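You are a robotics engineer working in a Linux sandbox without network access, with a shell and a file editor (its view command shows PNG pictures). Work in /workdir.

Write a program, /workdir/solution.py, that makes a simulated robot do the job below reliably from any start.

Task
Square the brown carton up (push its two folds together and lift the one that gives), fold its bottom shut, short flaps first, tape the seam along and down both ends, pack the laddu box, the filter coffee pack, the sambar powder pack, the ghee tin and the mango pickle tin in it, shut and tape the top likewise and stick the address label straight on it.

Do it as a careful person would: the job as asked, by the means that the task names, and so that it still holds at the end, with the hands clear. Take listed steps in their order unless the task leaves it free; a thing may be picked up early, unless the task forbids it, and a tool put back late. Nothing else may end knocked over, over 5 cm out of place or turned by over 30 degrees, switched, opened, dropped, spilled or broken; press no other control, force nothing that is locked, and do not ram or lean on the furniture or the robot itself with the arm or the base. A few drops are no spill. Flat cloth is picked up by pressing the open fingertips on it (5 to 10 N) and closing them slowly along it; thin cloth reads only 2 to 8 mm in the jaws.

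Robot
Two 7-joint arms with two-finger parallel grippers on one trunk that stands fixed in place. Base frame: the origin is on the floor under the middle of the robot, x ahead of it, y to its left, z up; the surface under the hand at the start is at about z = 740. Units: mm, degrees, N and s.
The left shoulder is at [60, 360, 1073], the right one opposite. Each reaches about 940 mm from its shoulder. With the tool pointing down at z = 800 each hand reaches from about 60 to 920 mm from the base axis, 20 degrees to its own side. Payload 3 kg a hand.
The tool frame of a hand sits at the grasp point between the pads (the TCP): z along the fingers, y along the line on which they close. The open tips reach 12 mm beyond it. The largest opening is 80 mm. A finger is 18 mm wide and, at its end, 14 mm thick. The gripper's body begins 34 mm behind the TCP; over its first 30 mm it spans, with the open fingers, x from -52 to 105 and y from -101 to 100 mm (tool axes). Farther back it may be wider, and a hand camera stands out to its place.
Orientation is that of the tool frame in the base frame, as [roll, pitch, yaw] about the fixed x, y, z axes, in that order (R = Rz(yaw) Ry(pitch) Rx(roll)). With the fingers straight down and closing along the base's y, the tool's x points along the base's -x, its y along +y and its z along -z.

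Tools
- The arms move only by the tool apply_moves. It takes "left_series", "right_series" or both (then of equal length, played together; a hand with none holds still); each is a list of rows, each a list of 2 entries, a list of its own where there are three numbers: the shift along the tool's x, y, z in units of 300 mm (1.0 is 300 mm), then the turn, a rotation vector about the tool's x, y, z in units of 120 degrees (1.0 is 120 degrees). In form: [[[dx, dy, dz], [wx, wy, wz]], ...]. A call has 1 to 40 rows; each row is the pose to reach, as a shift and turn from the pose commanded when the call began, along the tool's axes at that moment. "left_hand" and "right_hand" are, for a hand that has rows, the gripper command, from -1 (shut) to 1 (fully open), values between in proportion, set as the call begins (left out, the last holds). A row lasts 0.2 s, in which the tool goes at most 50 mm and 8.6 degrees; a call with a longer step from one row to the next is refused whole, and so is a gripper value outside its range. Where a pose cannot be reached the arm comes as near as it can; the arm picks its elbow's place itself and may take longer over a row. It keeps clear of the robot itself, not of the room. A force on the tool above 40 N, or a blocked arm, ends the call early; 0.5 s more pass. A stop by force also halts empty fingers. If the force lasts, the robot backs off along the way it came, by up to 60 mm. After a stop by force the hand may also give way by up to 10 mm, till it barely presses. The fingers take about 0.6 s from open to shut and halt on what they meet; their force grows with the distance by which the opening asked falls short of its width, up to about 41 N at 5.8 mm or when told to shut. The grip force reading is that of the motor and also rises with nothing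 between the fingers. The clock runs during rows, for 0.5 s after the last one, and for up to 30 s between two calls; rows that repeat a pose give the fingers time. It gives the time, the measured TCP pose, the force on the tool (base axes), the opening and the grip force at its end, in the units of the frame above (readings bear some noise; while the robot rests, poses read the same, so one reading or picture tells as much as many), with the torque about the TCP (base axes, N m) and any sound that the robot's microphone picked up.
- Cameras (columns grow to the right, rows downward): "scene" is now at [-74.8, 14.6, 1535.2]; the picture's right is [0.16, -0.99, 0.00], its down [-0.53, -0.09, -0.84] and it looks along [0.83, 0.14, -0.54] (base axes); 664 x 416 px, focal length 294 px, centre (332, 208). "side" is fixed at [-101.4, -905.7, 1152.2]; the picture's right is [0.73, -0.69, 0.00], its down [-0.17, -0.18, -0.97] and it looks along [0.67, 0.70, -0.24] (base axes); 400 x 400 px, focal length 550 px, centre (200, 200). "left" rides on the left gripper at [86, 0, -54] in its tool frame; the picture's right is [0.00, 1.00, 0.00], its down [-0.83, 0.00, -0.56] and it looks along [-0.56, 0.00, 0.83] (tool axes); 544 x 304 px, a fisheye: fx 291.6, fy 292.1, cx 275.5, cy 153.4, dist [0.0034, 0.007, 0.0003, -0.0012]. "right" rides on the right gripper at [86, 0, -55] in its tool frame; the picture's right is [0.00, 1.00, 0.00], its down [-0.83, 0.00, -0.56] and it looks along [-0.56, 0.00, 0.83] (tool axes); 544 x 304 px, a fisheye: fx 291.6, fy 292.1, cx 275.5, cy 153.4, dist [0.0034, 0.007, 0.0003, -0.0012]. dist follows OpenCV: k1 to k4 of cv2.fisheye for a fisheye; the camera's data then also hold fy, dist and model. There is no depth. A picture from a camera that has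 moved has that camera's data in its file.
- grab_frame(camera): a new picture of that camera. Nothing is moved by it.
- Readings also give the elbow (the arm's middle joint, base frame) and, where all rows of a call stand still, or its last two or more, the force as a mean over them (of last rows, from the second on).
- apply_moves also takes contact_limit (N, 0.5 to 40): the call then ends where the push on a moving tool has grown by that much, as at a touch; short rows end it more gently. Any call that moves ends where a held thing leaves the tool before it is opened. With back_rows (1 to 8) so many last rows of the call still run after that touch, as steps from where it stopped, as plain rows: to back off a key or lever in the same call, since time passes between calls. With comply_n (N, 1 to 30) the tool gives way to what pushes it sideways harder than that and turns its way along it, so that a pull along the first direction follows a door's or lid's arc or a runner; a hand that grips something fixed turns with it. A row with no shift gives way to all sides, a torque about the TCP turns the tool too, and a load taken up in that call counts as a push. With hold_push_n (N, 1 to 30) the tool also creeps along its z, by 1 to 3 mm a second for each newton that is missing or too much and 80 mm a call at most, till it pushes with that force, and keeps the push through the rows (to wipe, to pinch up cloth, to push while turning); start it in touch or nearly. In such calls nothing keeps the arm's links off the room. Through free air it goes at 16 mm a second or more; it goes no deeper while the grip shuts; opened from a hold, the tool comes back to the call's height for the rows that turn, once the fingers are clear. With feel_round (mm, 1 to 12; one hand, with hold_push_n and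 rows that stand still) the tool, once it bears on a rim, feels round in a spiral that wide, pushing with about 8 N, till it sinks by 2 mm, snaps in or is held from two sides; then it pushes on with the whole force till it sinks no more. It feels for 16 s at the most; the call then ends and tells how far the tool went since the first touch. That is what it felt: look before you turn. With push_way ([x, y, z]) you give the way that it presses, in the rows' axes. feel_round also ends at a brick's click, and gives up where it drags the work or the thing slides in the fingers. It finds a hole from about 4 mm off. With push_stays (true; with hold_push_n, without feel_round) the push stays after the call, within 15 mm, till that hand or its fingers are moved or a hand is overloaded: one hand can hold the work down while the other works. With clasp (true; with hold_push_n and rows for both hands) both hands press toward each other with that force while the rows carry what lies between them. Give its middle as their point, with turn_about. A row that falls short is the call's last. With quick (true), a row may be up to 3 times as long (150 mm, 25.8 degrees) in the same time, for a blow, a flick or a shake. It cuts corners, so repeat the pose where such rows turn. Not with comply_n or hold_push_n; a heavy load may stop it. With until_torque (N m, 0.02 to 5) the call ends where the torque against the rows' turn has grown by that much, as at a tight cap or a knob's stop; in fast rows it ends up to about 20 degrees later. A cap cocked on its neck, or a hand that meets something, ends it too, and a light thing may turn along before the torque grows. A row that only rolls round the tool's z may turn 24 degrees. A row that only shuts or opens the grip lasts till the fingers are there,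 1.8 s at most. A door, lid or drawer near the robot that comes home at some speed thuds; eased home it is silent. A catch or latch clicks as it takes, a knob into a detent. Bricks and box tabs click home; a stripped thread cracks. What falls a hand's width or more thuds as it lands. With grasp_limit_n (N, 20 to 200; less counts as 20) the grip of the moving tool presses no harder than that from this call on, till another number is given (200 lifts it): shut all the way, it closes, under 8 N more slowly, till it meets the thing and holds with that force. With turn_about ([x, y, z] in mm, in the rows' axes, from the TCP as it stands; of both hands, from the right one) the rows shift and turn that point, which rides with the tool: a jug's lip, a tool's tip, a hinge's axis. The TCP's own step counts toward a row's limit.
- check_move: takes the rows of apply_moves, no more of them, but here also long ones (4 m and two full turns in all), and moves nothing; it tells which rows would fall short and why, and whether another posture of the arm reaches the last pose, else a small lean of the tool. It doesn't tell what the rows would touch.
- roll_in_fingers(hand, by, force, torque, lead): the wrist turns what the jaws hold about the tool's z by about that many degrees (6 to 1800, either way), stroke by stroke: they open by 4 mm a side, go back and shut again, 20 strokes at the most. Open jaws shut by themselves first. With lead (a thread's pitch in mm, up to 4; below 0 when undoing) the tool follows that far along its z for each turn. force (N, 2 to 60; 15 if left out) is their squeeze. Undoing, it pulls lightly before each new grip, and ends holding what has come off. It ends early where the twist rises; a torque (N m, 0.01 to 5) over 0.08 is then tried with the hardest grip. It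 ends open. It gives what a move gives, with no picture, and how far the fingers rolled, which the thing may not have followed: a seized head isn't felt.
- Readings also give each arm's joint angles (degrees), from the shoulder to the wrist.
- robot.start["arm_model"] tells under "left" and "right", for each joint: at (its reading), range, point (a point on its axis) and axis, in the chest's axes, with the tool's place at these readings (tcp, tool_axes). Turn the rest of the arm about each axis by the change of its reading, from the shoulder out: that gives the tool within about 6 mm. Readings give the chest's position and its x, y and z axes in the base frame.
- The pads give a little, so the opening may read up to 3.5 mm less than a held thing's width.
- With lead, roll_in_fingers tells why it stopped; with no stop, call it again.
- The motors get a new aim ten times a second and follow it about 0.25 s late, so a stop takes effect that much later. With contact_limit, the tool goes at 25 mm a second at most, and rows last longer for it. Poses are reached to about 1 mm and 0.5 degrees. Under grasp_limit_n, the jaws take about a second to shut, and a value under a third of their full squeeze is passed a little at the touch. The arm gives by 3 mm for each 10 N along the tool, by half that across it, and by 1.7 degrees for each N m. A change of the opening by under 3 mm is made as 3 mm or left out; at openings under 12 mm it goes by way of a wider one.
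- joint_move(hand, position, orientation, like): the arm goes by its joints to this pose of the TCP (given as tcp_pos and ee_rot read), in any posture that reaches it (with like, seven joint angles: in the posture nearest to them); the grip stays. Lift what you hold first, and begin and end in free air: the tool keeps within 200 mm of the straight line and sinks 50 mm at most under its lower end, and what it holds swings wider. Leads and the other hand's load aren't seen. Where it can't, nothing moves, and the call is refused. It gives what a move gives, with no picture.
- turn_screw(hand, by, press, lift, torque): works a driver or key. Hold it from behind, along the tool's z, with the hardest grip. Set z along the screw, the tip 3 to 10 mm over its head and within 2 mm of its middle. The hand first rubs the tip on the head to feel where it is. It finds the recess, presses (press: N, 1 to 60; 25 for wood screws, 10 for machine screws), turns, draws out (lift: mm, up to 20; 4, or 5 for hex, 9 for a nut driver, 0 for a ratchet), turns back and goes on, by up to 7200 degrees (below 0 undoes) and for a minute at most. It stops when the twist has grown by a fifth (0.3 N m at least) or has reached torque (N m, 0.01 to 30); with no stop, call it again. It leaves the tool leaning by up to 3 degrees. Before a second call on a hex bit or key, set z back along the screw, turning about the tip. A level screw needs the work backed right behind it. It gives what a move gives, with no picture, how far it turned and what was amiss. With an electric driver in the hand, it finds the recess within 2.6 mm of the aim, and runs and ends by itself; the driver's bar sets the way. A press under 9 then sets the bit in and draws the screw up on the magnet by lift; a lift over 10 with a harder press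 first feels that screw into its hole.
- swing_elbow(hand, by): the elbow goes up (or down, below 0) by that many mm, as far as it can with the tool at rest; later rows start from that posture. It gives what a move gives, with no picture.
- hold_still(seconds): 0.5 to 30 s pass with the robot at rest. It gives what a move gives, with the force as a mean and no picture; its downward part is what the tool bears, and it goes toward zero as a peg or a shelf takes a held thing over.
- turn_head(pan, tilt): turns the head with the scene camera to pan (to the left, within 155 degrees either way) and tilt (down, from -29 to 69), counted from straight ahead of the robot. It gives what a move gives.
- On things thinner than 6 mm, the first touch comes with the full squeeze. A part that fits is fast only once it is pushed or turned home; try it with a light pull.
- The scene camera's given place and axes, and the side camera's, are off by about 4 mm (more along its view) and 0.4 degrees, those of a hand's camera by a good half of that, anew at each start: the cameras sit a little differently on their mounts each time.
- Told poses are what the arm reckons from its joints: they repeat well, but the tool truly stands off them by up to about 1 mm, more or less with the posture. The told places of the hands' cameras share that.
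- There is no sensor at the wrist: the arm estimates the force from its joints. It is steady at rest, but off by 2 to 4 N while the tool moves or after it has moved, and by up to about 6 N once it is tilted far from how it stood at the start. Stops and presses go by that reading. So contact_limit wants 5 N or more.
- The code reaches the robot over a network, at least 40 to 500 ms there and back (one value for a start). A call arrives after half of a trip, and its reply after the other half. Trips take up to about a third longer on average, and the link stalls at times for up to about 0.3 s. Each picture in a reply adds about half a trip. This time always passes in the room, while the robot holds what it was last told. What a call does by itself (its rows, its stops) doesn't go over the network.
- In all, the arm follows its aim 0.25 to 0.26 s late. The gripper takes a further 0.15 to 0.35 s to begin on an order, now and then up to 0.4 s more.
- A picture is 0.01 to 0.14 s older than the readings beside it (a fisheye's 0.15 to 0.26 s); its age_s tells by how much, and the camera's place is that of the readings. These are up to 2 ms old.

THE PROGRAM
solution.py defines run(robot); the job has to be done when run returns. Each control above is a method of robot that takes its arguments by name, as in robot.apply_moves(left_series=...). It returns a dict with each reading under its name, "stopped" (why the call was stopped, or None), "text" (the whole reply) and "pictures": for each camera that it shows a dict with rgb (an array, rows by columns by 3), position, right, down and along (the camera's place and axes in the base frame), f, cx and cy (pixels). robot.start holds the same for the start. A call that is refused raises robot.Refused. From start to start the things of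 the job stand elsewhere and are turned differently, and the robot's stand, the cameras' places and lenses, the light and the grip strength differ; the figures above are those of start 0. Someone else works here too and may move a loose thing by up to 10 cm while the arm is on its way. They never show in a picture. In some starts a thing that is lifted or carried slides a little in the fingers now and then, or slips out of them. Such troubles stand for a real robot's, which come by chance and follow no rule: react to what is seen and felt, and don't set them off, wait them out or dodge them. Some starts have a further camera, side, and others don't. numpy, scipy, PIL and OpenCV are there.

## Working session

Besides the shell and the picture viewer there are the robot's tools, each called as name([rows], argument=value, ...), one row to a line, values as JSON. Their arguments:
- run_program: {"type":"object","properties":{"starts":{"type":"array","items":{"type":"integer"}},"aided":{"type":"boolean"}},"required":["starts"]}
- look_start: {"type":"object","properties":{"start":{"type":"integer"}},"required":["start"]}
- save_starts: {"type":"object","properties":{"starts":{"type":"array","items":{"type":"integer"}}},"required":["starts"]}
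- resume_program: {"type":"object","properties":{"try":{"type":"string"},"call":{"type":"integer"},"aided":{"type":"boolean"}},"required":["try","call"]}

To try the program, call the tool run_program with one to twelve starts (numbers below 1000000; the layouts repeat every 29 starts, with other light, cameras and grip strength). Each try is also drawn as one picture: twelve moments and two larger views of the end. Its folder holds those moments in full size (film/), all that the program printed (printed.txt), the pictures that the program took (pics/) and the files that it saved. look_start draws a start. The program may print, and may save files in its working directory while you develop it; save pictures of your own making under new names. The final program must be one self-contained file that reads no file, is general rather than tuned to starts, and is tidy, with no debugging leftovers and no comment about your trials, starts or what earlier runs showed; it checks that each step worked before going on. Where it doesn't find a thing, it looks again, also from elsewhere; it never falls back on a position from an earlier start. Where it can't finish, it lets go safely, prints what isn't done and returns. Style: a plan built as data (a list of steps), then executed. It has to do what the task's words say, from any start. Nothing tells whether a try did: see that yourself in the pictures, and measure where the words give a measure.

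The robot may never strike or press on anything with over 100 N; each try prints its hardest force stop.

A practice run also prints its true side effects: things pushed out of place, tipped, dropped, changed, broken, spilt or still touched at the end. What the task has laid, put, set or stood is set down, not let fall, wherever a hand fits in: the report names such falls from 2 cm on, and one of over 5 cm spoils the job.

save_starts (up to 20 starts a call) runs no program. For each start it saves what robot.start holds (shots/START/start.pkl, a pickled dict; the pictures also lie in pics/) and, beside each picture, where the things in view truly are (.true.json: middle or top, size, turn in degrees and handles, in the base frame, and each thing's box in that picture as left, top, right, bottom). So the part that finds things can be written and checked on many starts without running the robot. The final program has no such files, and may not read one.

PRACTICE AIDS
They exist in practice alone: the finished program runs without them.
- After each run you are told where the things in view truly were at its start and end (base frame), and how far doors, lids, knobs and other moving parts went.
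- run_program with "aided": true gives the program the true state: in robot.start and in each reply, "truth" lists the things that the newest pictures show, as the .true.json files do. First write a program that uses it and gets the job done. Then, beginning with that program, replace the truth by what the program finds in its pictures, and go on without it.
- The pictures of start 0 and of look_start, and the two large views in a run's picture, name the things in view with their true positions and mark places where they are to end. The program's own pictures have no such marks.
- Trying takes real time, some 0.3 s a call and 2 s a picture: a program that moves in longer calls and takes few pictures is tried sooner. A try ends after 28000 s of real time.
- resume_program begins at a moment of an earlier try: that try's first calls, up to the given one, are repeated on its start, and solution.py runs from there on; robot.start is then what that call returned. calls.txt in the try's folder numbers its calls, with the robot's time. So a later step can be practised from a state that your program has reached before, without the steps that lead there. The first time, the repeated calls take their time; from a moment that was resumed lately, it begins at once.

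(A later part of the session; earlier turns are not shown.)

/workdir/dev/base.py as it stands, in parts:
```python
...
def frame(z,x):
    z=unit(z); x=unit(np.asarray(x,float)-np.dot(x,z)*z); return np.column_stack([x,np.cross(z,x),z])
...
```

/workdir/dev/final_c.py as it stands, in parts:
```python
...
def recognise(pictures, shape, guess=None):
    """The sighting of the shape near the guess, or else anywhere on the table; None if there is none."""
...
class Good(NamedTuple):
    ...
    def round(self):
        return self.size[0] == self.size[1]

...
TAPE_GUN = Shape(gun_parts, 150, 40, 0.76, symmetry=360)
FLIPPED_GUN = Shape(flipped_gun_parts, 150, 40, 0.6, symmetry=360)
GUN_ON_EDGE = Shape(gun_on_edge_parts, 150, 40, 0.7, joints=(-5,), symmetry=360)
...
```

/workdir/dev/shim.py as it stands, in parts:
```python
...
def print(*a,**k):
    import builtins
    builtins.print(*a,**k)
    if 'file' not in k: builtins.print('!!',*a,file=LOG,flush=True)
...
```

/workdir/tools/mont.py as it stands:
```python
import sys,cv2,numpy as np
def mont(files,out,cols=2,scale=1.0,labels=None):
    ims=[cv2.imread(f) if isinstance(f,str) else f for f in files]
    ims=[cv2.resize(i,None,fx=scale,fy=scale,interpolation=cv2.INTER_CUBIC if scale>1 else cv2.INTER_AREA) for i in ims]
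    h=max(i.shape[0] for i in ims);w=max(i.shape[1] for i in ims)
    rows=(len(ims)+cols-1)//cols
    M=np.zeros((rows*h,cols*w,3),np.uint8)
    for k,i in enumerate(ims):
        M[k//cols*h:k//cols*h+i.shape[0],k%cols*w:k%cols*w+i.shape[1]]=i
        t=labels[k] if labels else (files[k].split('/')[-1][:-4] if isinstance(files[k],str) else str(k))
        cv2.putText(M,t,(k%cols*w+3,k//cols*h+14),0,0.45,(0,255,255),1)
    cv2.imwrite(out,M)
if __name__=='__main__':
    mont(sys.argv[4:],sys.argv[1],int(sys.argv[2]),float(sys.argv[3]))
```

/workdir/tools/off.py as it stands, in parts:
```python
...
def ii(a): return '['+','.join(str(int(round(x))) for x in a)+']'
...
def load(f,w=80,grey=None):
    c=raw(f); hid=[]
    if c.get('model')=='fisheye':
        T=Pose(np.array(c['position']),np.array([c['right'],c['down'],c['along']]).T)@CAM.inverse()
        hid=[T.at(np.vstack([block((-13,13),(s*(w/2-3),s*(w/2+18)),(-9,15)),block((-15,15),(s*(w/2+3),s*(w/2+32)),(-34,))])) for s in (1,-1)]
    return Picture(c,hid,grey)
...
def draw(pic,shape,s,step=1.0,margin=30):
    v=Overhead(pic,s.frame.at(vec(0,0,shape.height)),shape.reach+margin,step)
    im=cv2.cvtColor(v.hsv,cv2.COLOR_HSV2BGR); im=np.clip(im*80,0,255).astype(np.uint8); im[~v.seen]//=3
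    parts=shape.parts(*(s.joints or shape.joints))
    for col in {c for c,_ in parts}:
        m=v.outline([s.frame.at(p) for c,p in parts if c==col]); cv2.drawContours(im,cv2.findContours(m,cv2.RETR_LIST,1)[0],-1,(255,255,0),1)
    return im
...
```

```bash
cd /workdir; cat src/b_vision.py src/c_things.py; cat tools/off.py
```

```text
# -------------------------------------------------------------------- vision


def ramp(value, low, high):
    return np.clip((value - low) / (high - low), 0, 1)


class Colour(NamedTuple):
    """A range of hues with a least saturation; with white, very bright grey counts too."""
    hues: tuple
    saturation: float
    white: float = 0.0

    def share(self, hsv):
        hue, saturation, value = cv2.split(hsv)
        low, high = self.hues
        inside = (high - low) / 2 - np.abs(wrap(hue - (low + high) / 2))
        tinted = ramp(inside, -4, 4) * ramp(saturation / self.saturation, 0.5, 1.5) * ramp(value, 0.12, 0.25)
        return np.maximum(tinted, self.white * ramp(value, 1.4, 2.0) * ramp(saturation, 0.4, 0.25))


CARD = Colour((25, 38), 0.2)
RED = Colour((-9, 9), 0.15)
ROLL = Colour((-9, 36), 0.2)
PAPER = Colour((0, -20), 1.0, white=1.0)


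class Picture:
    """A camera's picture, scaled so that the table is grey with a brightness of 1."""

    def __init__(self, data, hidden=(), grey=None):
        self.eye = np.array(data["position"], float)
        self.axes = np.array([data["right"], data["down"], data["along"]], float)
        self.focal = vec(data["f"], data.get("fy", data["f"]))
        self.middle = vec(data["cx"], data["cy"])
        self.dist = data["dist"] if data.get("model") == "fisheye" else None
        rgb = np.asarray(data["rgb"], np.float32)
        self.clear = np.ones(rgb.shape[:2], np.uint8)
        for solid in hidden:
            if ((solid - self.eye) @ self.axes[2]).min() > 0:
                cv2.fillConvexPoly(self.clear, cv2.convexHull(self.project(solid).astype(np.int32)), 0)
        self.grey = self.table_colour(rgb) if grey is None else grey
        self.rgb = rgb / self.grey

    def project(self, points):
        local = (points - self.eye) @ self.axes.T
        radius = np.hypot(local[..., 0], local[..., 1]) + 1e-9
        angle = np.arctan2(radius, local[..., 2])
        if self.dist is None:
            stretch = np.tan(np.minimum(angle, 1.5))
        else:
            stretch = angle * np.polyval([*self.dist[::-1], 1], angle ** 2)
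        return self.middle + self.focal * local[..., :2] * (stretch / radius)[..., None]

    def sample(self, points, image=None):
        """The colours at a grid of points, and which of the points are in view."""
        pixels = self.project(points).astype(np.float32)
        colours = cv2.remap(self.rgb if image is None else image, pixels, None, cv2.INTER_LINEAR)
        return colours, cv2.remap(self.clear.astype(np.float32), pixels, None, cv2.INTER_LINEAR) > 0.99

    def table_colour(self, rgb):
        colours, seen = self.sample(block(range(580, 1000, 6), range(-600, 300, 6), [TABLE])[None], rgb)
        logs = np.log(colours[seen] + 1)
        tints = logs - logs.mean(1, keepdims=True)
        alike = np.ones(len(logs), bool)
        for width in (0.2, 0.1, 0.06):
            alike = np.linalg.norm(tints - np.median(tints[alike], 0), axis=1) < width
        return np.exp(np.median(tints[alike], 0) + np.median(logs[alike])).astype(np.float32)


class Overhead:
    """A picture cast on a level plane: a square map about a centre, step mm to the pixel."""

    def __init__(self, picture, centre, reach, step):
        self.eye, self.step = picture.eye, step
        self.corner = centre - vec(reach, reach, 0)
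        ticks = np.arange(0, 2 * reach, step)
        self.points = self.corner + np.dstack([*np.meshgrid(ticks, ticks), np.zeros((len(ticks),) * 2)])
        rgb, self.seen = picture.sample(self.points)
        self.hsv = cv2.cvtColor(rgb, cv2.COLOR_RGB2HSV)

    def outline(self, solids):
        """The mask of the pixels that these convex solids cover."""
        mask = np.zeros(self.seen.shape, np.uint8)
        for solid in solids:
            rays = solid - self.eye
            cast = self.eye + rays * ((self.corner[2] - self.eye[2]) / np.minimum(rays[:, 2:], -20))
            pixels = np.round((cast - self.corner)[:, :2] / self.step * 16).astype(np.int32)
            cv2.fillConvexPoly(mask, cv2.convexHull(pixels), 1, shift=4)
        return mask


class Shape(NamedTuple):
    """How a thing looks: parts(*joints) lists its convex solids, each with its colour."""
    parts: object
    reach: float
    height: float
    least_match: float
    joints: tuple = ()
    symmetry: float = 180


class Sighting(NamedTuple):
    frame: Pose
    joints: tuple
    match: float
    seen: float
    pictures: list


def climb(score, start, steps):
    """Maximise score, starting anew with ever smaller steps."""
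    best = np.array(start, float)
    for size in (1, -0.4, 0.15):
        simplex = np.vstack([np.zeros(len(best)), np.eye(len(best)) * size])
        options = {"initial_simplex": simplex, "xatol": abs(size) / 12, "fatol": np.inf}
        best = best + steps * minimize(lambda shift: -score(best + steps * shift), simplex[0],
                                       method="Nelder-Mead", options=options).x
    return best


def fit(pictures, shape, guess, margin=40, step=1.0):
    """Slide, turn and bend the shape from a guess until its outline best covers its colours."""
    centre = guess.at(vec(0, 0, shape.height))
    maps = [Overhead(picture, centre, shape.reach + margin, step) for picture in pictures]
    colours = {colour for colour, _ in shape.parts(*shape.joints)}
    lettering = np.ones((2 * round(2 / step) + 1,) * 2)
    evidence = [(view, colour,
                 view.seen * (2 * cv2.morphologyEx(colour.share(view.hsv), cv2.MORPH_CLOSE, lettering) - 1))
                for view in maps for colour in colours]

    def masks(values):
        frame, parts = spot(*values[:3], guess.p[2]), shape.parts(*values[3:])
        for view, colour, votes in evidence:
            yield view, votes, view.outline([frame.at(solid) for own, solid in parts if own == colour])

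    def score(values):
        return sum(float(votes[mask > 0].sum()) for _, votes, mask in masks(values))

    stride = 8 * step
    values = climb(score, [*guess.p[:2], guess.yaw, *shape.joints],
                   vec(stride, stride, min(8, 60 * stride / shape.reach), *[12] * len(shape.joints)))
    inner, outer, seen = [], [], []
    blur, band = (np.ones((2 * round(width / step) + 1,) * 2, np.uint8) for width in (4, 11))
    for view, votes, mask in masks(values):
        inner.append(votes[(mask > 0) & view.seen])
        outer.append(votes[(cv2.dilate(mask, band) > cv2.dilate(mask, blur)) & view.seen])
        seen.append(len(inner[-1]) / max(1, mask.sum()))
    inner, outer = np.concatenate(inner), np.concatenate(outer)
    match = (inner.mean() - outer.mean()) / 2 if len(inner) and len(outer) else 0.0
    seen = np.reshape(seen, (len(maps), -1)).min(1).max()
    return Sighting(spot(*values[:3], guess.p[2]), tuple(values[3:]), match, seen, pictures)


def patches(picture, shape):
    """Frames on the table under the patches of the shape's first colour, the largest first."""
    colour, solid = shape.parts(*shape.joints)[0]
    one_way = shape.symmetry == 360
    view = Overhead(picture, vec(780, -260, TABLE + shape.height), 790, 2.0)
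    on_table = view.seen & (np.abs(view.points[..., 0] - 770) < 260)
    share = (colour if colour == PAPER else colour._replace(white=0)).share(view.hsv)
    mask = cv2.morphologyEx(((share > 0.5) & on_table).astype(np.uint8), cv2.MORPH_CLOSE, np.ones((3, 3)))
    mask = cv2.morphologyEx(mask, cv2.MORPH_OPEN, np.ones((4, 4)))
    contours = cv2.findContours(mask, cv2.RETR_EXTERNAL, cv2.CHAIN_APPROX_SIMPLE)[0]
    found = []
    for contour in sorted(contours, key=cv2.contourArea, reverse=True):
        middle, _, yaw = cv2.minAreaRect(contour)
        if 0.04 < cv2.contourArea(contour) * (view.step / shape.reach) ** 2 < 5:
            found.append([spot(*(view.corner[:2] + vec(*middle) * view.step), yaw + turn)
                          @ spot(-solid[:, 0].mean() * one_way, 0, 0, 0) for turn in range(0, 180 + 180 * one_way, 90)])
    return sum(found[:4], [])


def recognise(pictures, shape, guess=None):
    """The sighting of the shape near the guess, or else anywhere on the table; None if there is none."""
    fine = float(np.clip(shape.reach / 200, 0.5, 1))

    def best_of(seeds):
        rough = [fit(pictures, shape, seed, 110, 3 * fine) for seed in seeds]
        if rough:
            best = max(rough, key=lambda found: found.match * min(1, found.seen / 0.8))
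            found = fit(pictures, shape._replace(joints=best.joints), best.frame, 30, fine)
            if found.match > shape.least_match and found.seen > 0.5:
                return found._replace(frame=spot(*found.frame.p[:2], wrap(found.frame.yaw, shape.symmetry),
                                                 found.frame.p[2]))
        return None

    if guess is not None and (found := best_of([guess])):
        if np.linalg.norm(found.frame.p - guess.p) < 30 and abs(wrap(found.frame.yaw - guess.yaw, shape.symmetry)) < 20:
            return found
    return best_of([guess] * (guess is not None) + [seed for picture in pictures for seed in patches(picture, shape)])

# -------------------------------------------------------------------- things
# A carton's frame has x across it, away from the robot, and y along its seam.

HALF_WIDTH, HALF_LENGTH, FLAP = 77, 112, 75
UPRIGHT_RIM, UPTURNED_RIM = 103.0, 176.5
FEEDER_HEIGHT = 75


class Good(NamedTuple):
    """A thing to pack, its place in the carton, and how the hand leans and slants to get it there."""
    name: str
    size: tuple
    colour: Colour
    place: tuple
    lean: float
    slant: float
    lift: float

    @property
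    def round(self):
        return self.size[0] == self.size[1]

    @property
    def shape(self):
        length, width, height = self.size
        solid = (drum(0, 0, width / 2, (0, height)) if self.round
                 else block((-length / 2, length / 2), (-width / 2, width / 2), (0, height)))
        return Shape(lambda: [(self.colour, solid)], length / 2 + 20, height, 0.6, symmetry=15 if self.round else 180)


GOODS = (
    Good("laddu box", (110, 55, 35), Colour((-32, -7), 0.15, 0.8), (6, -43, 0), 20, 20, 6),
    Good("filter coffee pack", (90, 50, 36), Colour((115, 170), 0.09, 0.8), (6, 38, 0), 20, -16, 8),
    Good("sambar powder pack", (85, 50, 30), Colour((7, 26), 0.2, 0.8), (6, 38, 36), 17, -12, 2),
    Good("ghee tin", (54, 54, 40), Colour((35, 58), 0.2, 1.0), (-24, -43, 35), 5, 8, 2),
    Good("mango pickle tin", (54, 54, 40), Colour((-8, 9), 0.15, 1.0), (34, -43, 35), 25, 10, 4),
)


def flat_parts():
    return [(CARD, block((-125.5, 125.5), (-185, 185), (0, 9)))]


def tube_parts(skew):
    """The squared carton on its side, its top skew mm to the left of its bottom."""
    return [(CARD, np.vstack([block((-125.5, 125.5), (-113, 113), (0,)),
                              block((-125.5, 125.5), (skew - 113, skew + 113), (156,))]))]


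def carton_parts(rim, near=None, far=None, right=None, left=None):
    """The standing carton, shut or with its upper flaps leaning outward by these angles."""
    if near is None:
        return [(CARD, block((-79, 79), (-114, 114), (0, rim + 2)))]
    solids = [block((-79, 79), (-114, 114), (0, rim))] * (rim == UPRIGHT_RIM)
    for side, long, short in ((-1, near, right), (1, far, left)):
        solids += [vec(side * HALF_WIDTH, 0, 0) + block((-2, 2), (-112, 112), (0, rim)),
                   vec(0, side * HALF_LENGTH, 0) + block((-77, 77), (-2, 2), (0, rim - 4)),
                   vec(side * HALF_WIDTH, 0, rim) + block((-2, 2), (-110, 110), (0, FLAP)) @ rot(Y, side * long).T,
                   vec(0, side * HALF_LENGTH, rim - 4) + block((-73, 73), (-2, 2), (0, FLAP)) @ rot(X, -side * short).T]
    return [(CARD, solid) for solid in solids]


def gun_parts():
    """The tape gun on its side: handle, roll and hub, about the place where it is gripped."""
    return [(RED, block((-117.5, 12), (-12, 12), (12, 46))),
            (ROLL, drum(71, 26, 55.5, (5.5, 52.5))),
            (RED, drum(71, 26, 36, (52,)))]


def flipped_gun_parts():
    """The tape gun on its other side: its grey plate hides all but the handle and a segment of the roll."""
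    roll = drum(69, -26, 55.5, (50,))
    return [(RED, block((-117.5, -9), (-12, 12), (10, 34))), (ROLL, roll[roll[:, 1] < -39])]


def gun_on_edge_parts(pitch):
    """The tape gun standing on its roll, its nose pitch degrees below level."""
    turn = rot(Y, np.clip(pitch, -35, 41)) @ rot(X, -90)
    stance = Pose(vec(71, 0, 55.5) - turn @ vec(71, 26, 29), turn)
    parts = gun_parts()[:2] + [(ROLL, np.vstack([drum(178, -33, 13, (5, 53)), drum(71, 26, 13, (5, 53))]))]
    return [(colour, stance.at(solid)) for colour, solid in parts]


def label_shape(height):
    return Shape(lambda: [(PAPER, block((-57, 57), (-38, 38), (height,)))], 70, height, 0.4)


FLAT = Shape(flat_parts, 230, 9, 0.68)
TUBE = Shape(tube_parts, 200, 156, 0.7, joints=(0,))
UPTURNED_OPEN = Shape(lambda: carton_parts(UPTURNED_RIM, 0, 0, 0, 0), 220, UPTURNED_RIM + FLAP, 0.55)
UPTURNED_HALF_SHUT = Shape(lambda: carton_parts(UPTURNED_RIM, 0, 0, -90, -90), 220, UPTURNED_RIM, 0.5)
UPTURNED_SHUT = Shape(lambda: carton_parts(UPTURNED_RIM), 200, UPTURNED_RIM, 0.6)
UPRIGHT_OPEN = Shape(lambda: carton_parts(UPRIGHT_RIM, 0, 0, 0, 0), 200, UPRIGHT_RIM + FLAP, 0.55)
UPRIGHT_SPREAD = Shape(lambda *flaps: carton_parts(UPRIGHT_RIM, *flaps), 220, UPRIGHT_RIM + 40, 0.45, (50,) * 4)
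UPRIGHT_SHUT = Shape(lambda: carton_parts(UPRIGHT_RIM), 180, UPRIGHT_RIM, 0.6)
TAPE_GUN = Shape(gun_parts, 150, 40, 0.76, symmetry=360)
FLIPPED_GUN = Shape(flipped_gun_parts, 150, 40, 0.6, symmetry=360)
GUN_ON_EDGE = Shape(gun_on_edge_parts, 150, 40, 0.7, joints=(-5,), symmetry=360)
LABEL = label_shape(FEEDER_HEIGHT)
STUCK_LABEL = label_shape(UPRIGHT_RIM + 2)
import sys,glob,json,pickle,time,os
sys.path.insert(0,'/workdir/tools')
from mont import mont
for f in sorted(glob.glob('/workdir/src/[a-y]_*.py')): exec(compile(open(f).read(),f,'exec'))
np.set_printoptions(precision=1,suppress=True,linewidth=200)
def ii(a): return '['+','.join(str(int(round(x))) for x in a)+']'
def raw(f):
    c=json.load(open(f+'.json')); c['rgb']=cv2.imread(f+'.png')[:,:,::-1]; return c
CAM=Pose(vec(86,0,-54.5),np.column_stack([Y,vec(-.826,0,-.5635),vec(-.5635,0,.826)]))
def load(f,w=80,grey=None):
    c=raw(f); hid=[]
    if c.get('model')=='fisheye':
        T=Pose(np.array(c['position']),np.array([c['right'],c['down'],c['along']]).T)@CAM.inverse()
        hid=[T.at(np.vstack([block((-13,13),(s*(w/2-3),s*(w/2+18)),(-9,15)),block((-15,15),(s*(w/2+3),s*(w/2+32)),(-34,))])) for s in (1,-1)]
    return Picture(c,hid,grey)
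def truth(n):
    T={}
    for f in glob.glob(f'/workdir/shots/{n}/pics/*.true.json'):
        d=json.load(open(f))
        for t in (d if isinstance(d,list) else d['things']): T[t['name']]=t
    return T
def draw(pic,shape,s,step=1.0,margin=30):
    v=Overhead(pic,s.frame.at(vec(0,0,shape.height)),shape.reach+margin,step)
    im=cv2.cvtColor(v.hsv,cv2.COLOR_HSV2BGR); im=np.clip(im*80,0,255).astype(np.uint8); im[~v.seen]//=3
    parts=shape.parts(*(s.joints or shape.joints))
    for col in {c for c,_ in parts}:
        m=v.outline([s.frame.at(p) for c,p in parts if c==col]); cv2.drawContours(im,cv2.findContours(m,cv2.RETR_LIST,1)[0],-1,(255,255,0),1)
    return im
def run_dir(n=None):
    if n is None: return sorted(glob.glob('/workdir/runs/*'))[-1]
    a,_,b=str(n).partition(':'); return sorted(glob.glob(f'/workdir/runs/{int(a):03d}_start'+(b or '*')))[-1]
def rpic(R,n):
    f=glob.glob(f'{R}/p{n:03d}_*.json')[0][:-5]; c=json.load(open(f+'.json'))
    return load(f,c['w'],np.array(c['grey'],np.float32) if c['grey'] else None)
def rtruth(R,n): return {t['name']:t for t in json.load(open(f'{R}/truth_{n:03d}.json'))}
```

```bash
cd /workdir; ls runs/148_start2074/pics | tail -100 | grep png | tr '\n' ' '; cat runs/148_start2074/printed.txt; cat runs/148_start2079/printed.txt; python3 tools/mont.py v/a.png 2 1.3 runs/148_start2074/pics/{223,246,269,292}_right.png
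```

```text
065_left.png 066_right.png 078_right.png 105_right.png 107_right.png 109_right.png 115_right.png 133_left.png 134_right.png 137_left.png 138_right.png 141_right.png 152_left.png 153_right.png 156_left.png 157_right.png 161_right.png 164_right.png 169_right.png 174_right.png 179_right.png 195_right.png 212_left.png 213_right.png 215_left.png 216_right.png 218_left.png 219_right.png 223_right.png 233_left.png 234_right.png 238_left.png 239_right.png 242_left.png 243_right.png 246_right.png 256_left.png 257_right.png 262_left.png 263_right.png 265_left.png 266_right.png 269_right.png 280_left.png 281_right.png 285_left.png 286_right.png 288_left.png 289_right.png 292_right.png Trouble in 'tape the bottom': the arm stopped: stopped in row 1 (right hand): the held thing left the tool; the commanded pose is now the measured one
Trouble in 'tape the bottom': the arm stopped: stopped in row 5 (right hand): the held thing left the tool; the commanded pose is now the measured one
Trouble in 'tape the bottom': the tape gun is not to be seen at its place
Trouble in 'tape the bottom': the tape gun is not to be seen at its place
Trouble in 'tape the bottom': the tape gun is not to be seen at its place
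Trouble in 'tape the bottom': the tape gun is not to be seen at its place
Not done: tape the bottom; turn the carton upright; spread the top flaps; pack the laddu box; pack the filter coffee pack; pack the sambar powder pack; pack the ghee tin; pack the mango pickle tin; draw the carton to the left; fold the top shut; tape the top; stick the label on; press the label down
Trouble in 'square the carton up': the arm stopped: stopped in row 6 (left hand): the force on the tool passed its limit at 40 N (the readings are from after the stop); the commanded pose is now the measured one
Trouble in 'square the carton up': the carton is not to be seen at its place
Trouble in 'square the carton up': the carton is not to be seen at its place
Not done: square the carton up; stand the carton bottom up; fold the bottom shut; tape the bottom; turn the carton upright; spread the top flaps; pack the laddu box; pack the filter coffee pack; pack the sambar powder pack; pack the ghee tin; pack the mango pickle tin; draw the carton to the left; fold the top shut; tape the top; stick the label on; press the label down
```

View /workdir/v/a.png

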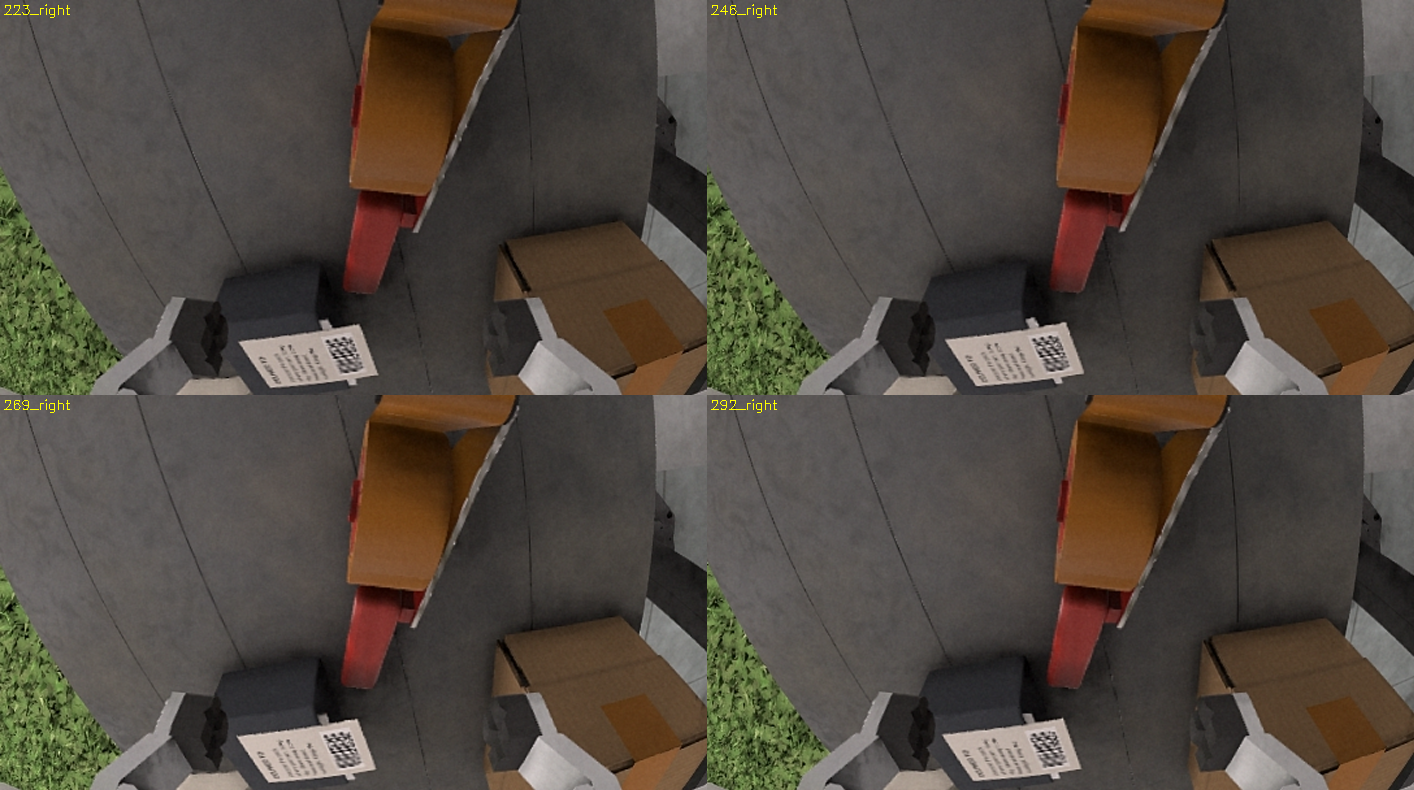

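```bash
cd /workdir; cat src/d_body.py; sed -n 1,400p runs/148_start2074/calls.txt | sed -n 196,226p | cut -c1-200
```

```text
# --------------------------------------------------------------------- robot

HOME = {"left": Pose(vec(600, 130, 1150), DOWN), "right": Pose(vec(600, -340, 1150), DOWN)}
ASIDE = Pose(vec(600, 480, 1150), DOWN)
HOME_JOINTS = {"left": [20, 4, 3, 101, 0, 74, 23], "right": [2, -4, 0, 111, 0, 72, 2]}
SHOULDER = {"left": vec(60, 360, 1073), "right": vec(60, -360, 1073)}
CAMERA_PLACE = vec(86, 0, -54.5)
HAND_SOLIDS = [block((-33, 33), (-106, 106), (-30, -110)), block((-56, 104), (-22, 22), (-30, -90)),
               drum(0, 0, 52, (-100, -200))]
HAND_OUTLINE = np.vstack([block((-33, 33), np.linspace(-106, 106, 9), (-34,)),
                          block((-56, 70, 104), (-22, 22), (-34,))])


class Body:
    """The robot, moved along poses that are given in the base frame."""

    def __init__(self, robot):
        self.robot = robot
        self.reply = robot.start
        self.aim = {hand: self.pose(hand) for hand in HANDS}
        self.grey = {}

    def pose(self, hand):
        turn = Rotation.from_euler("xyz", self.reply[hand + "_ee_rot"], degrees=True)
        return Pose(vec(*self.reply[hand + "_tcp_pos"]), turn.as_matrix())

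    def width(self, hand):
        return self.reply[hand + "_grip_width"]

    def heard(self, sound):
        return any(line.startswith("heard") and sound in line for line in self.reply["text"].splitlines())

    def move(self, left=None, right=None, jaws=None, mm=40, deg=8, hold=0, **options):
        """Take each hand through its pose or list of poses, by at most mm and deg a row.

        jaws is the opening of the hands that move, or one for each by name.
        Tells whether a contact_limit was met; any other stop is trouble.
        """
        ways = {hand: [self.aim[hand]] + (way if isinstance(way, list) else [way])
                for hand, way in zip(HANDS, (left, right)) if way is not None}
        legs = max(len(way) for way in ways.values())
        ways = {hand: way + way[-1:] * (legs - len(way)) for hand, way in ways.items()}
        rows = []
        for leg in range(1, legs):
            gaps = np.array([way[leg - 1].gap(way[leg]) for way in ways.values()])
            count = max(1, int(np.ceil((gaps / (mm, deg)).max() - 1e-6)))
            rows += [{hand: way[leg - 1].towards(way[leg], (i + 1) / count) for hand, way in ways.items()}
                     for i in range(count)]
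        rows += rows[-1:] * hold
        if jaws is not None:
            openings = jaws if isinstance(jaws, dict) else dict.fromkeys(ways, jaws)
            options.update({hand + "_hand": float(opening) / 40 - 1 for hand, opening in openings.items()})
        for first in range(0, len(rows), 40):
            if self.play(rows[first:first + 40], options):
                return True
        return False

    def play(self, rows, options):
        series = {}
        for hand in rows[0]:
            origin = self.aim[hand]
            series[hand + "_series"] = [[(origin.local(row[hand].p) / 300).tolist(),
                                         (turn_between(origin.R, row[hand].R) / 120).tolist()] for row in rows]
        self.reply = self.robot.apply_moves(**series, **options)
        self.aim.update(rows[-1])
        stopped = self.reply["stopped"]
        short = [hand for hand in rows[0] if max(np.divide(self.aim[hand].gap(self.pose(hand)), (25, 12))) > 1]
        if stopped or short:
            self.aim = {hand: self.pose(hand) for hand in HANDS}
        if stopped and "contact_limit" not in options:
            raise Trouble(f"the arm stopped: {stopped}")
        if short and not stopped:
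            raise Trouble(f"the {short[0]} hand fell short of its pose")
        return bool(stopped)

    def move_both(self, frame, pairs, **options):
        """Take both hands through pairs of poses that are given in a frame."""
        return self.move(*([frame @ pair[i] for pair in pairs] for i in (0, 1)), **options)

    def grip(self, hand, opening, hold=3, **options):
        self.move(**{hand: self.aim[hand]}, jaws=opening, hold=hold, **options)

    def drag(self, hand, pose, *shifts):
        """Lower the fingertips on a thing at about this pose, press, slide it by level shifts and rise."""
        self.move(**{hand: pose.moved(z=-4)}, mm=5, contact_limit=6)
        pose = self.aim[hand]
        with suppress(Trouble):
            self.move(**{hand: [pose] * 3 + [pose.moved(*shift) for shift in shifts]}, mm=8,
                      hold_push_n=10, push_way=(-pose.R[2]).tolist())
        self.aim[hand] = self.pose(hand)
        self.move(**{hand: [self.aim[hand].moved(z=40), aloft(hand, self.aim[hand])]}, mm=25)
        self.take_stock(hand)

    def take_stock(self, hand):
        """With the hand in free air: a stop or a hard push may have shifted the pose that the robot counts from."""
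        if max(np.divide(self.aim[hand].gap(self.pose(hand)), (3, 1.2))) > 1:
            self.aim[hand] = self.pose(hand)

    def go_home(self, *hands):
        """Bring raised hands to their rest and their usual posture, first the one that reaches farther across."""
        for hand in sorted(hands or HANDS, key=lambda hand: (self.aim[hand].p - HOME[hand].p)[1] / SHOULDER[hand][1]):
            euler = Rotation.from_matrix(HOME[hand].R).as_euler("xyz", degrees=True)
            self.reply = self.robot.joint_move(hand=hand, position=HOME[hand].p.tolist(),
                                               orientation=euler.tolist(), like=HOME_JOINTS[hand])
            self.aim[hand] = HOME[hand]
            if self.reply["stopped"]:
                self.aim[hand] = self.pose(hand)
                raise Trouble(f"the arm stopped: {self.reply['stopped']}")

    def picture(self, camera, hidden=()):
        """A new picture in which both hands and these solids are masked out."""
        data = self.robot.grab_frame(camera=camera)["pictures"][camera]
        hidden = list(hidden)
        for hand in HANDS:
            half = self.width(hand) / 2
            finger = np.vstack([block((-13, 13), (half - 3, half + 18), (-9, 15)),
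                                block((-15, 15), (half + 3, half + 32), (-34,))])
            solids = [finger, finger * (1, -1, 1)] + HAND_SOLIDS * (hand != camera)
            hidden += [self.pose(hand).at(solid) for solid in solids]
        picture = Picture(data, hidden, self.grey.get(camera))
        self.grey[camera] = picture.grey
        return picture


def reach_of(hand, frame):
    """How far a place is from a hand's shoulder, and in which direction."""
    x, y, _ = frame.p - SHOULDER[hand]
    return np.hypot(x, y), np.degrees(np.arctan2(y, x))


def overreach(hand, pose):
    """How far a pose lies beyond the arm's easy reach; the wrist is 207 mm behind the TCP and 88 mm off its axis."""
    x, y, z = pose.local(SHOULDER[hand])
    return max(0, np.hypot(np.hypot(x, y) - 88, z + 207) - 702)


def drawn_in(hand, pose):
    """The pose, moved level toward the shoulder as far as the arm needs."""
    inward = rot(Z, reach_of(hand, pose)[1]) @ -X
    for _ in range(4):
        pose = pose.moved(*overreach(hand, pose) * inward)
    return pose


def leaning_out(hand, pose):
    """The pose with the fingers pointed away from the shoulder as far as the arm needs."""
    hinge = rot(Z, reach_of(hand, pose)[1]) @ -Y
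    leaning = [Pose(pose.p, rot(hinge, lean) @ pose.R) for lean in range(0, 51, 5)]
    return min(leaning, key=lambda pose: overreach(hand, pose))


def aloft(hand, pose):
    return drawn_in(hand, pose.level(970))


def viewing(target, distance, heading=0, slant=24, bank=0):
    """The pose from which a hand's camera sees the target, slant degrees off the vertical."""
    turn = rot(Z, heading) @ rot(X, bank) @ rot(Y, 30 - slant)
    eye = target + turn @ vec(-sin(30), 0, cos(30)) * distance
    return Pose(eye - turn @ DOWN @ CAMERA_PLACE, turn @ DOWN)


def touching(turn, finger, point, normal):
    """The pose in which the fingertip, at finger along the tool's y, touches a plane at a point."""
    depth = np.abs(turn.T @ normal) @ (9, 7, 7)
    return Pose(point + normal * depth - turn @ vec(0, finger, 5), turn)


def turn_camera_far(body, hand):
    """Roll the hand the way that its wrist allows."""
    if body.aim[hand].R[0, 0] < 0:
        side = 1 if hand == "left" else -1
        body.move(**{hand: Pose(HOME[hand].p + vec(30, 40 * side, -100), rot(Z, -90 * side) @ DOWN)})


def drag_by_top(body, hand, top, shift):
    """Slide a thing over the table by a point on its top."""
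    outward = rot(Z, reach_of(hand, Pose(top, DOWN))[1])
    pressing = touching(leaning_out(hand, Pose(top, outward @ CAMERA_FAR)).R, 0, top, Z)
    turn_camera_far(body, hand)
    body.move(**{hand: [aloft(hand, pressing), drawn_in(hand, pressing.moved(z=40))]}, jaws=20)
    body.drag(hand, pressing, shift)
196 445.9 s joint_move
197 446.7 s joint_move
198 447.6 s apply_moves
199 447.7 s grab_frame
200 447.9 s grab_frame
201 456.1 s apply_moves
202 456.2 s grab_frame
203 456.4 s grab_frame
204 460.2 s apply_moves
205 463.0 s apply_moves
206 463.1 s grab_frame
207 465.1 s apply_moves
208 465.9 s apply_moves
209 467.4 s apply_moves
210 469.2 s apply_moves
211 472.1 s joint_move
212 474.5 s joint_move
213 476.1 s joint_move
214 477.0 s joint_move
215 477.8 s apply_moves
216 477.9 s grab_frame
217 478.1 s grab_frame
218 480.0 s joint_move
219 480.8 s joint_move
220 481.7 s apply_moves
221 481.8 s grab_frame
222 482.0 s grab_frame
223 490.4 s apply_moves
224 490.5 s grab_frame
225 490.7 s grab_frame
226 495.2 s apply_moves
```

```bash
cd /workdir; cat > /tmp/t1.py <<'E'
exec(open('/workdir/tools/off.py').read())
R='/workdir/runs/148_start2074/pics/'
import os
first=sorted(glob.glob(R+'*_right.json'))[:3]; print(first)
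g=load(first[1][:-5]).grey; print(g)
ims=[]
for n in ('216_right','234_right','239_right','223_right'):
    p=load(R+n,grey=g)
    for nm,sh in (('hub',TAPE_GUN),('flip',FLIPPED_GUN),('edge',GUN_ON_EDGE)):
        s=recognise([p],sh._replace(least_match=0.2))
        print(n,nm,None if s is None else (ii(s.frame.p),round(s.frame.yaw),np.round(s.joints),round(s.match,2),round(s.seen,2)))
        if s is not None and n in('216_right','223_right'):
            im=draw(p,sh,s,1.0,80); fn=f'/workdir/v/d_{n}_{nm}.png'; cv2.imwrite(fn,im); ims.append(fn)
mont('/workdir/v/a.png',3,1.0,ims) if False else None
print(' '.join(ims))
E
python3 /tmp/t1.py | tee /tmp/o.txt; python3 tools/mont.py v/a.png 3 1.0 $(tail -1 /tmp/o.txt); python3 tools/mont.py v/b.png 2 1.3 runs/148_start2074/pics/{215_left,216_right,218_left,219_right}.png
```

```text
['/workdir/runs/148_start2074/pics/000_right.json', '/workdir/runs/148_start2074/pics/005_right.json', '/workdir/runs/148_start2074/pics/011_right.json']
[70.8 66.9 64.4]
216_right hub ('[827,150,740]', 116, array([], dtype=float64), np.float32(0.36), np.float64(1.0))
216_right flip ('[834,-449,740]', -103, array([], dtype=float64), np.float32(0.63), np.float64(0.62))
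216_right edge ('[772,-23,740]', -91, array([19.]), np.float32(0.41), np.float64(1.0))
234_right hub ('[839,-451,740]', -98, array([], dtype=float64), np.float32(0.4), np.float64(1.0))
234_right flip ('[836,-452,740]', -104, array([], dtype=float64), np.float32(0.62), np.float64(1.0))
234_right edge ('[773,-31,740]', -93, array([16.]), np.float32(0.4), np.float64(1.0))
239_right hub ('[840,-451,740]', -96, array([], dtype=float64), np.float32(0.4), np.float64(1.0))
239_right flip ('[836,-452,740]', -104, array([], dtype=float64), np.float32(0.62), np.float64(1.0))
239_right edge ('[823,-447,740]', -112, array([-22.]), np.float32(0.53), np.float64(1.0))
223_right hub ('[804,-450,740]', -124, array([], dtype=float64), np.float32(0.45), np.float64(1.0))
223_right flip ('[838,-459,740]', -98, array([], dtype=float64), np.float32(0.4), np.float64(1.0))
223_right edge ('[829,-438,740]', -111, array([-24.]), np.float32(0.85), np.float64(0.86))
/workdir/v/d_216_right_hub.png /workdir/v/d_216_right_flip.png /workdir/v/d_216_right_edge.png /workdir/v/d_223_right_hub.png /workdir/v/d_223_right_flip.png /workdir/v/d_223_right_edge.png
```

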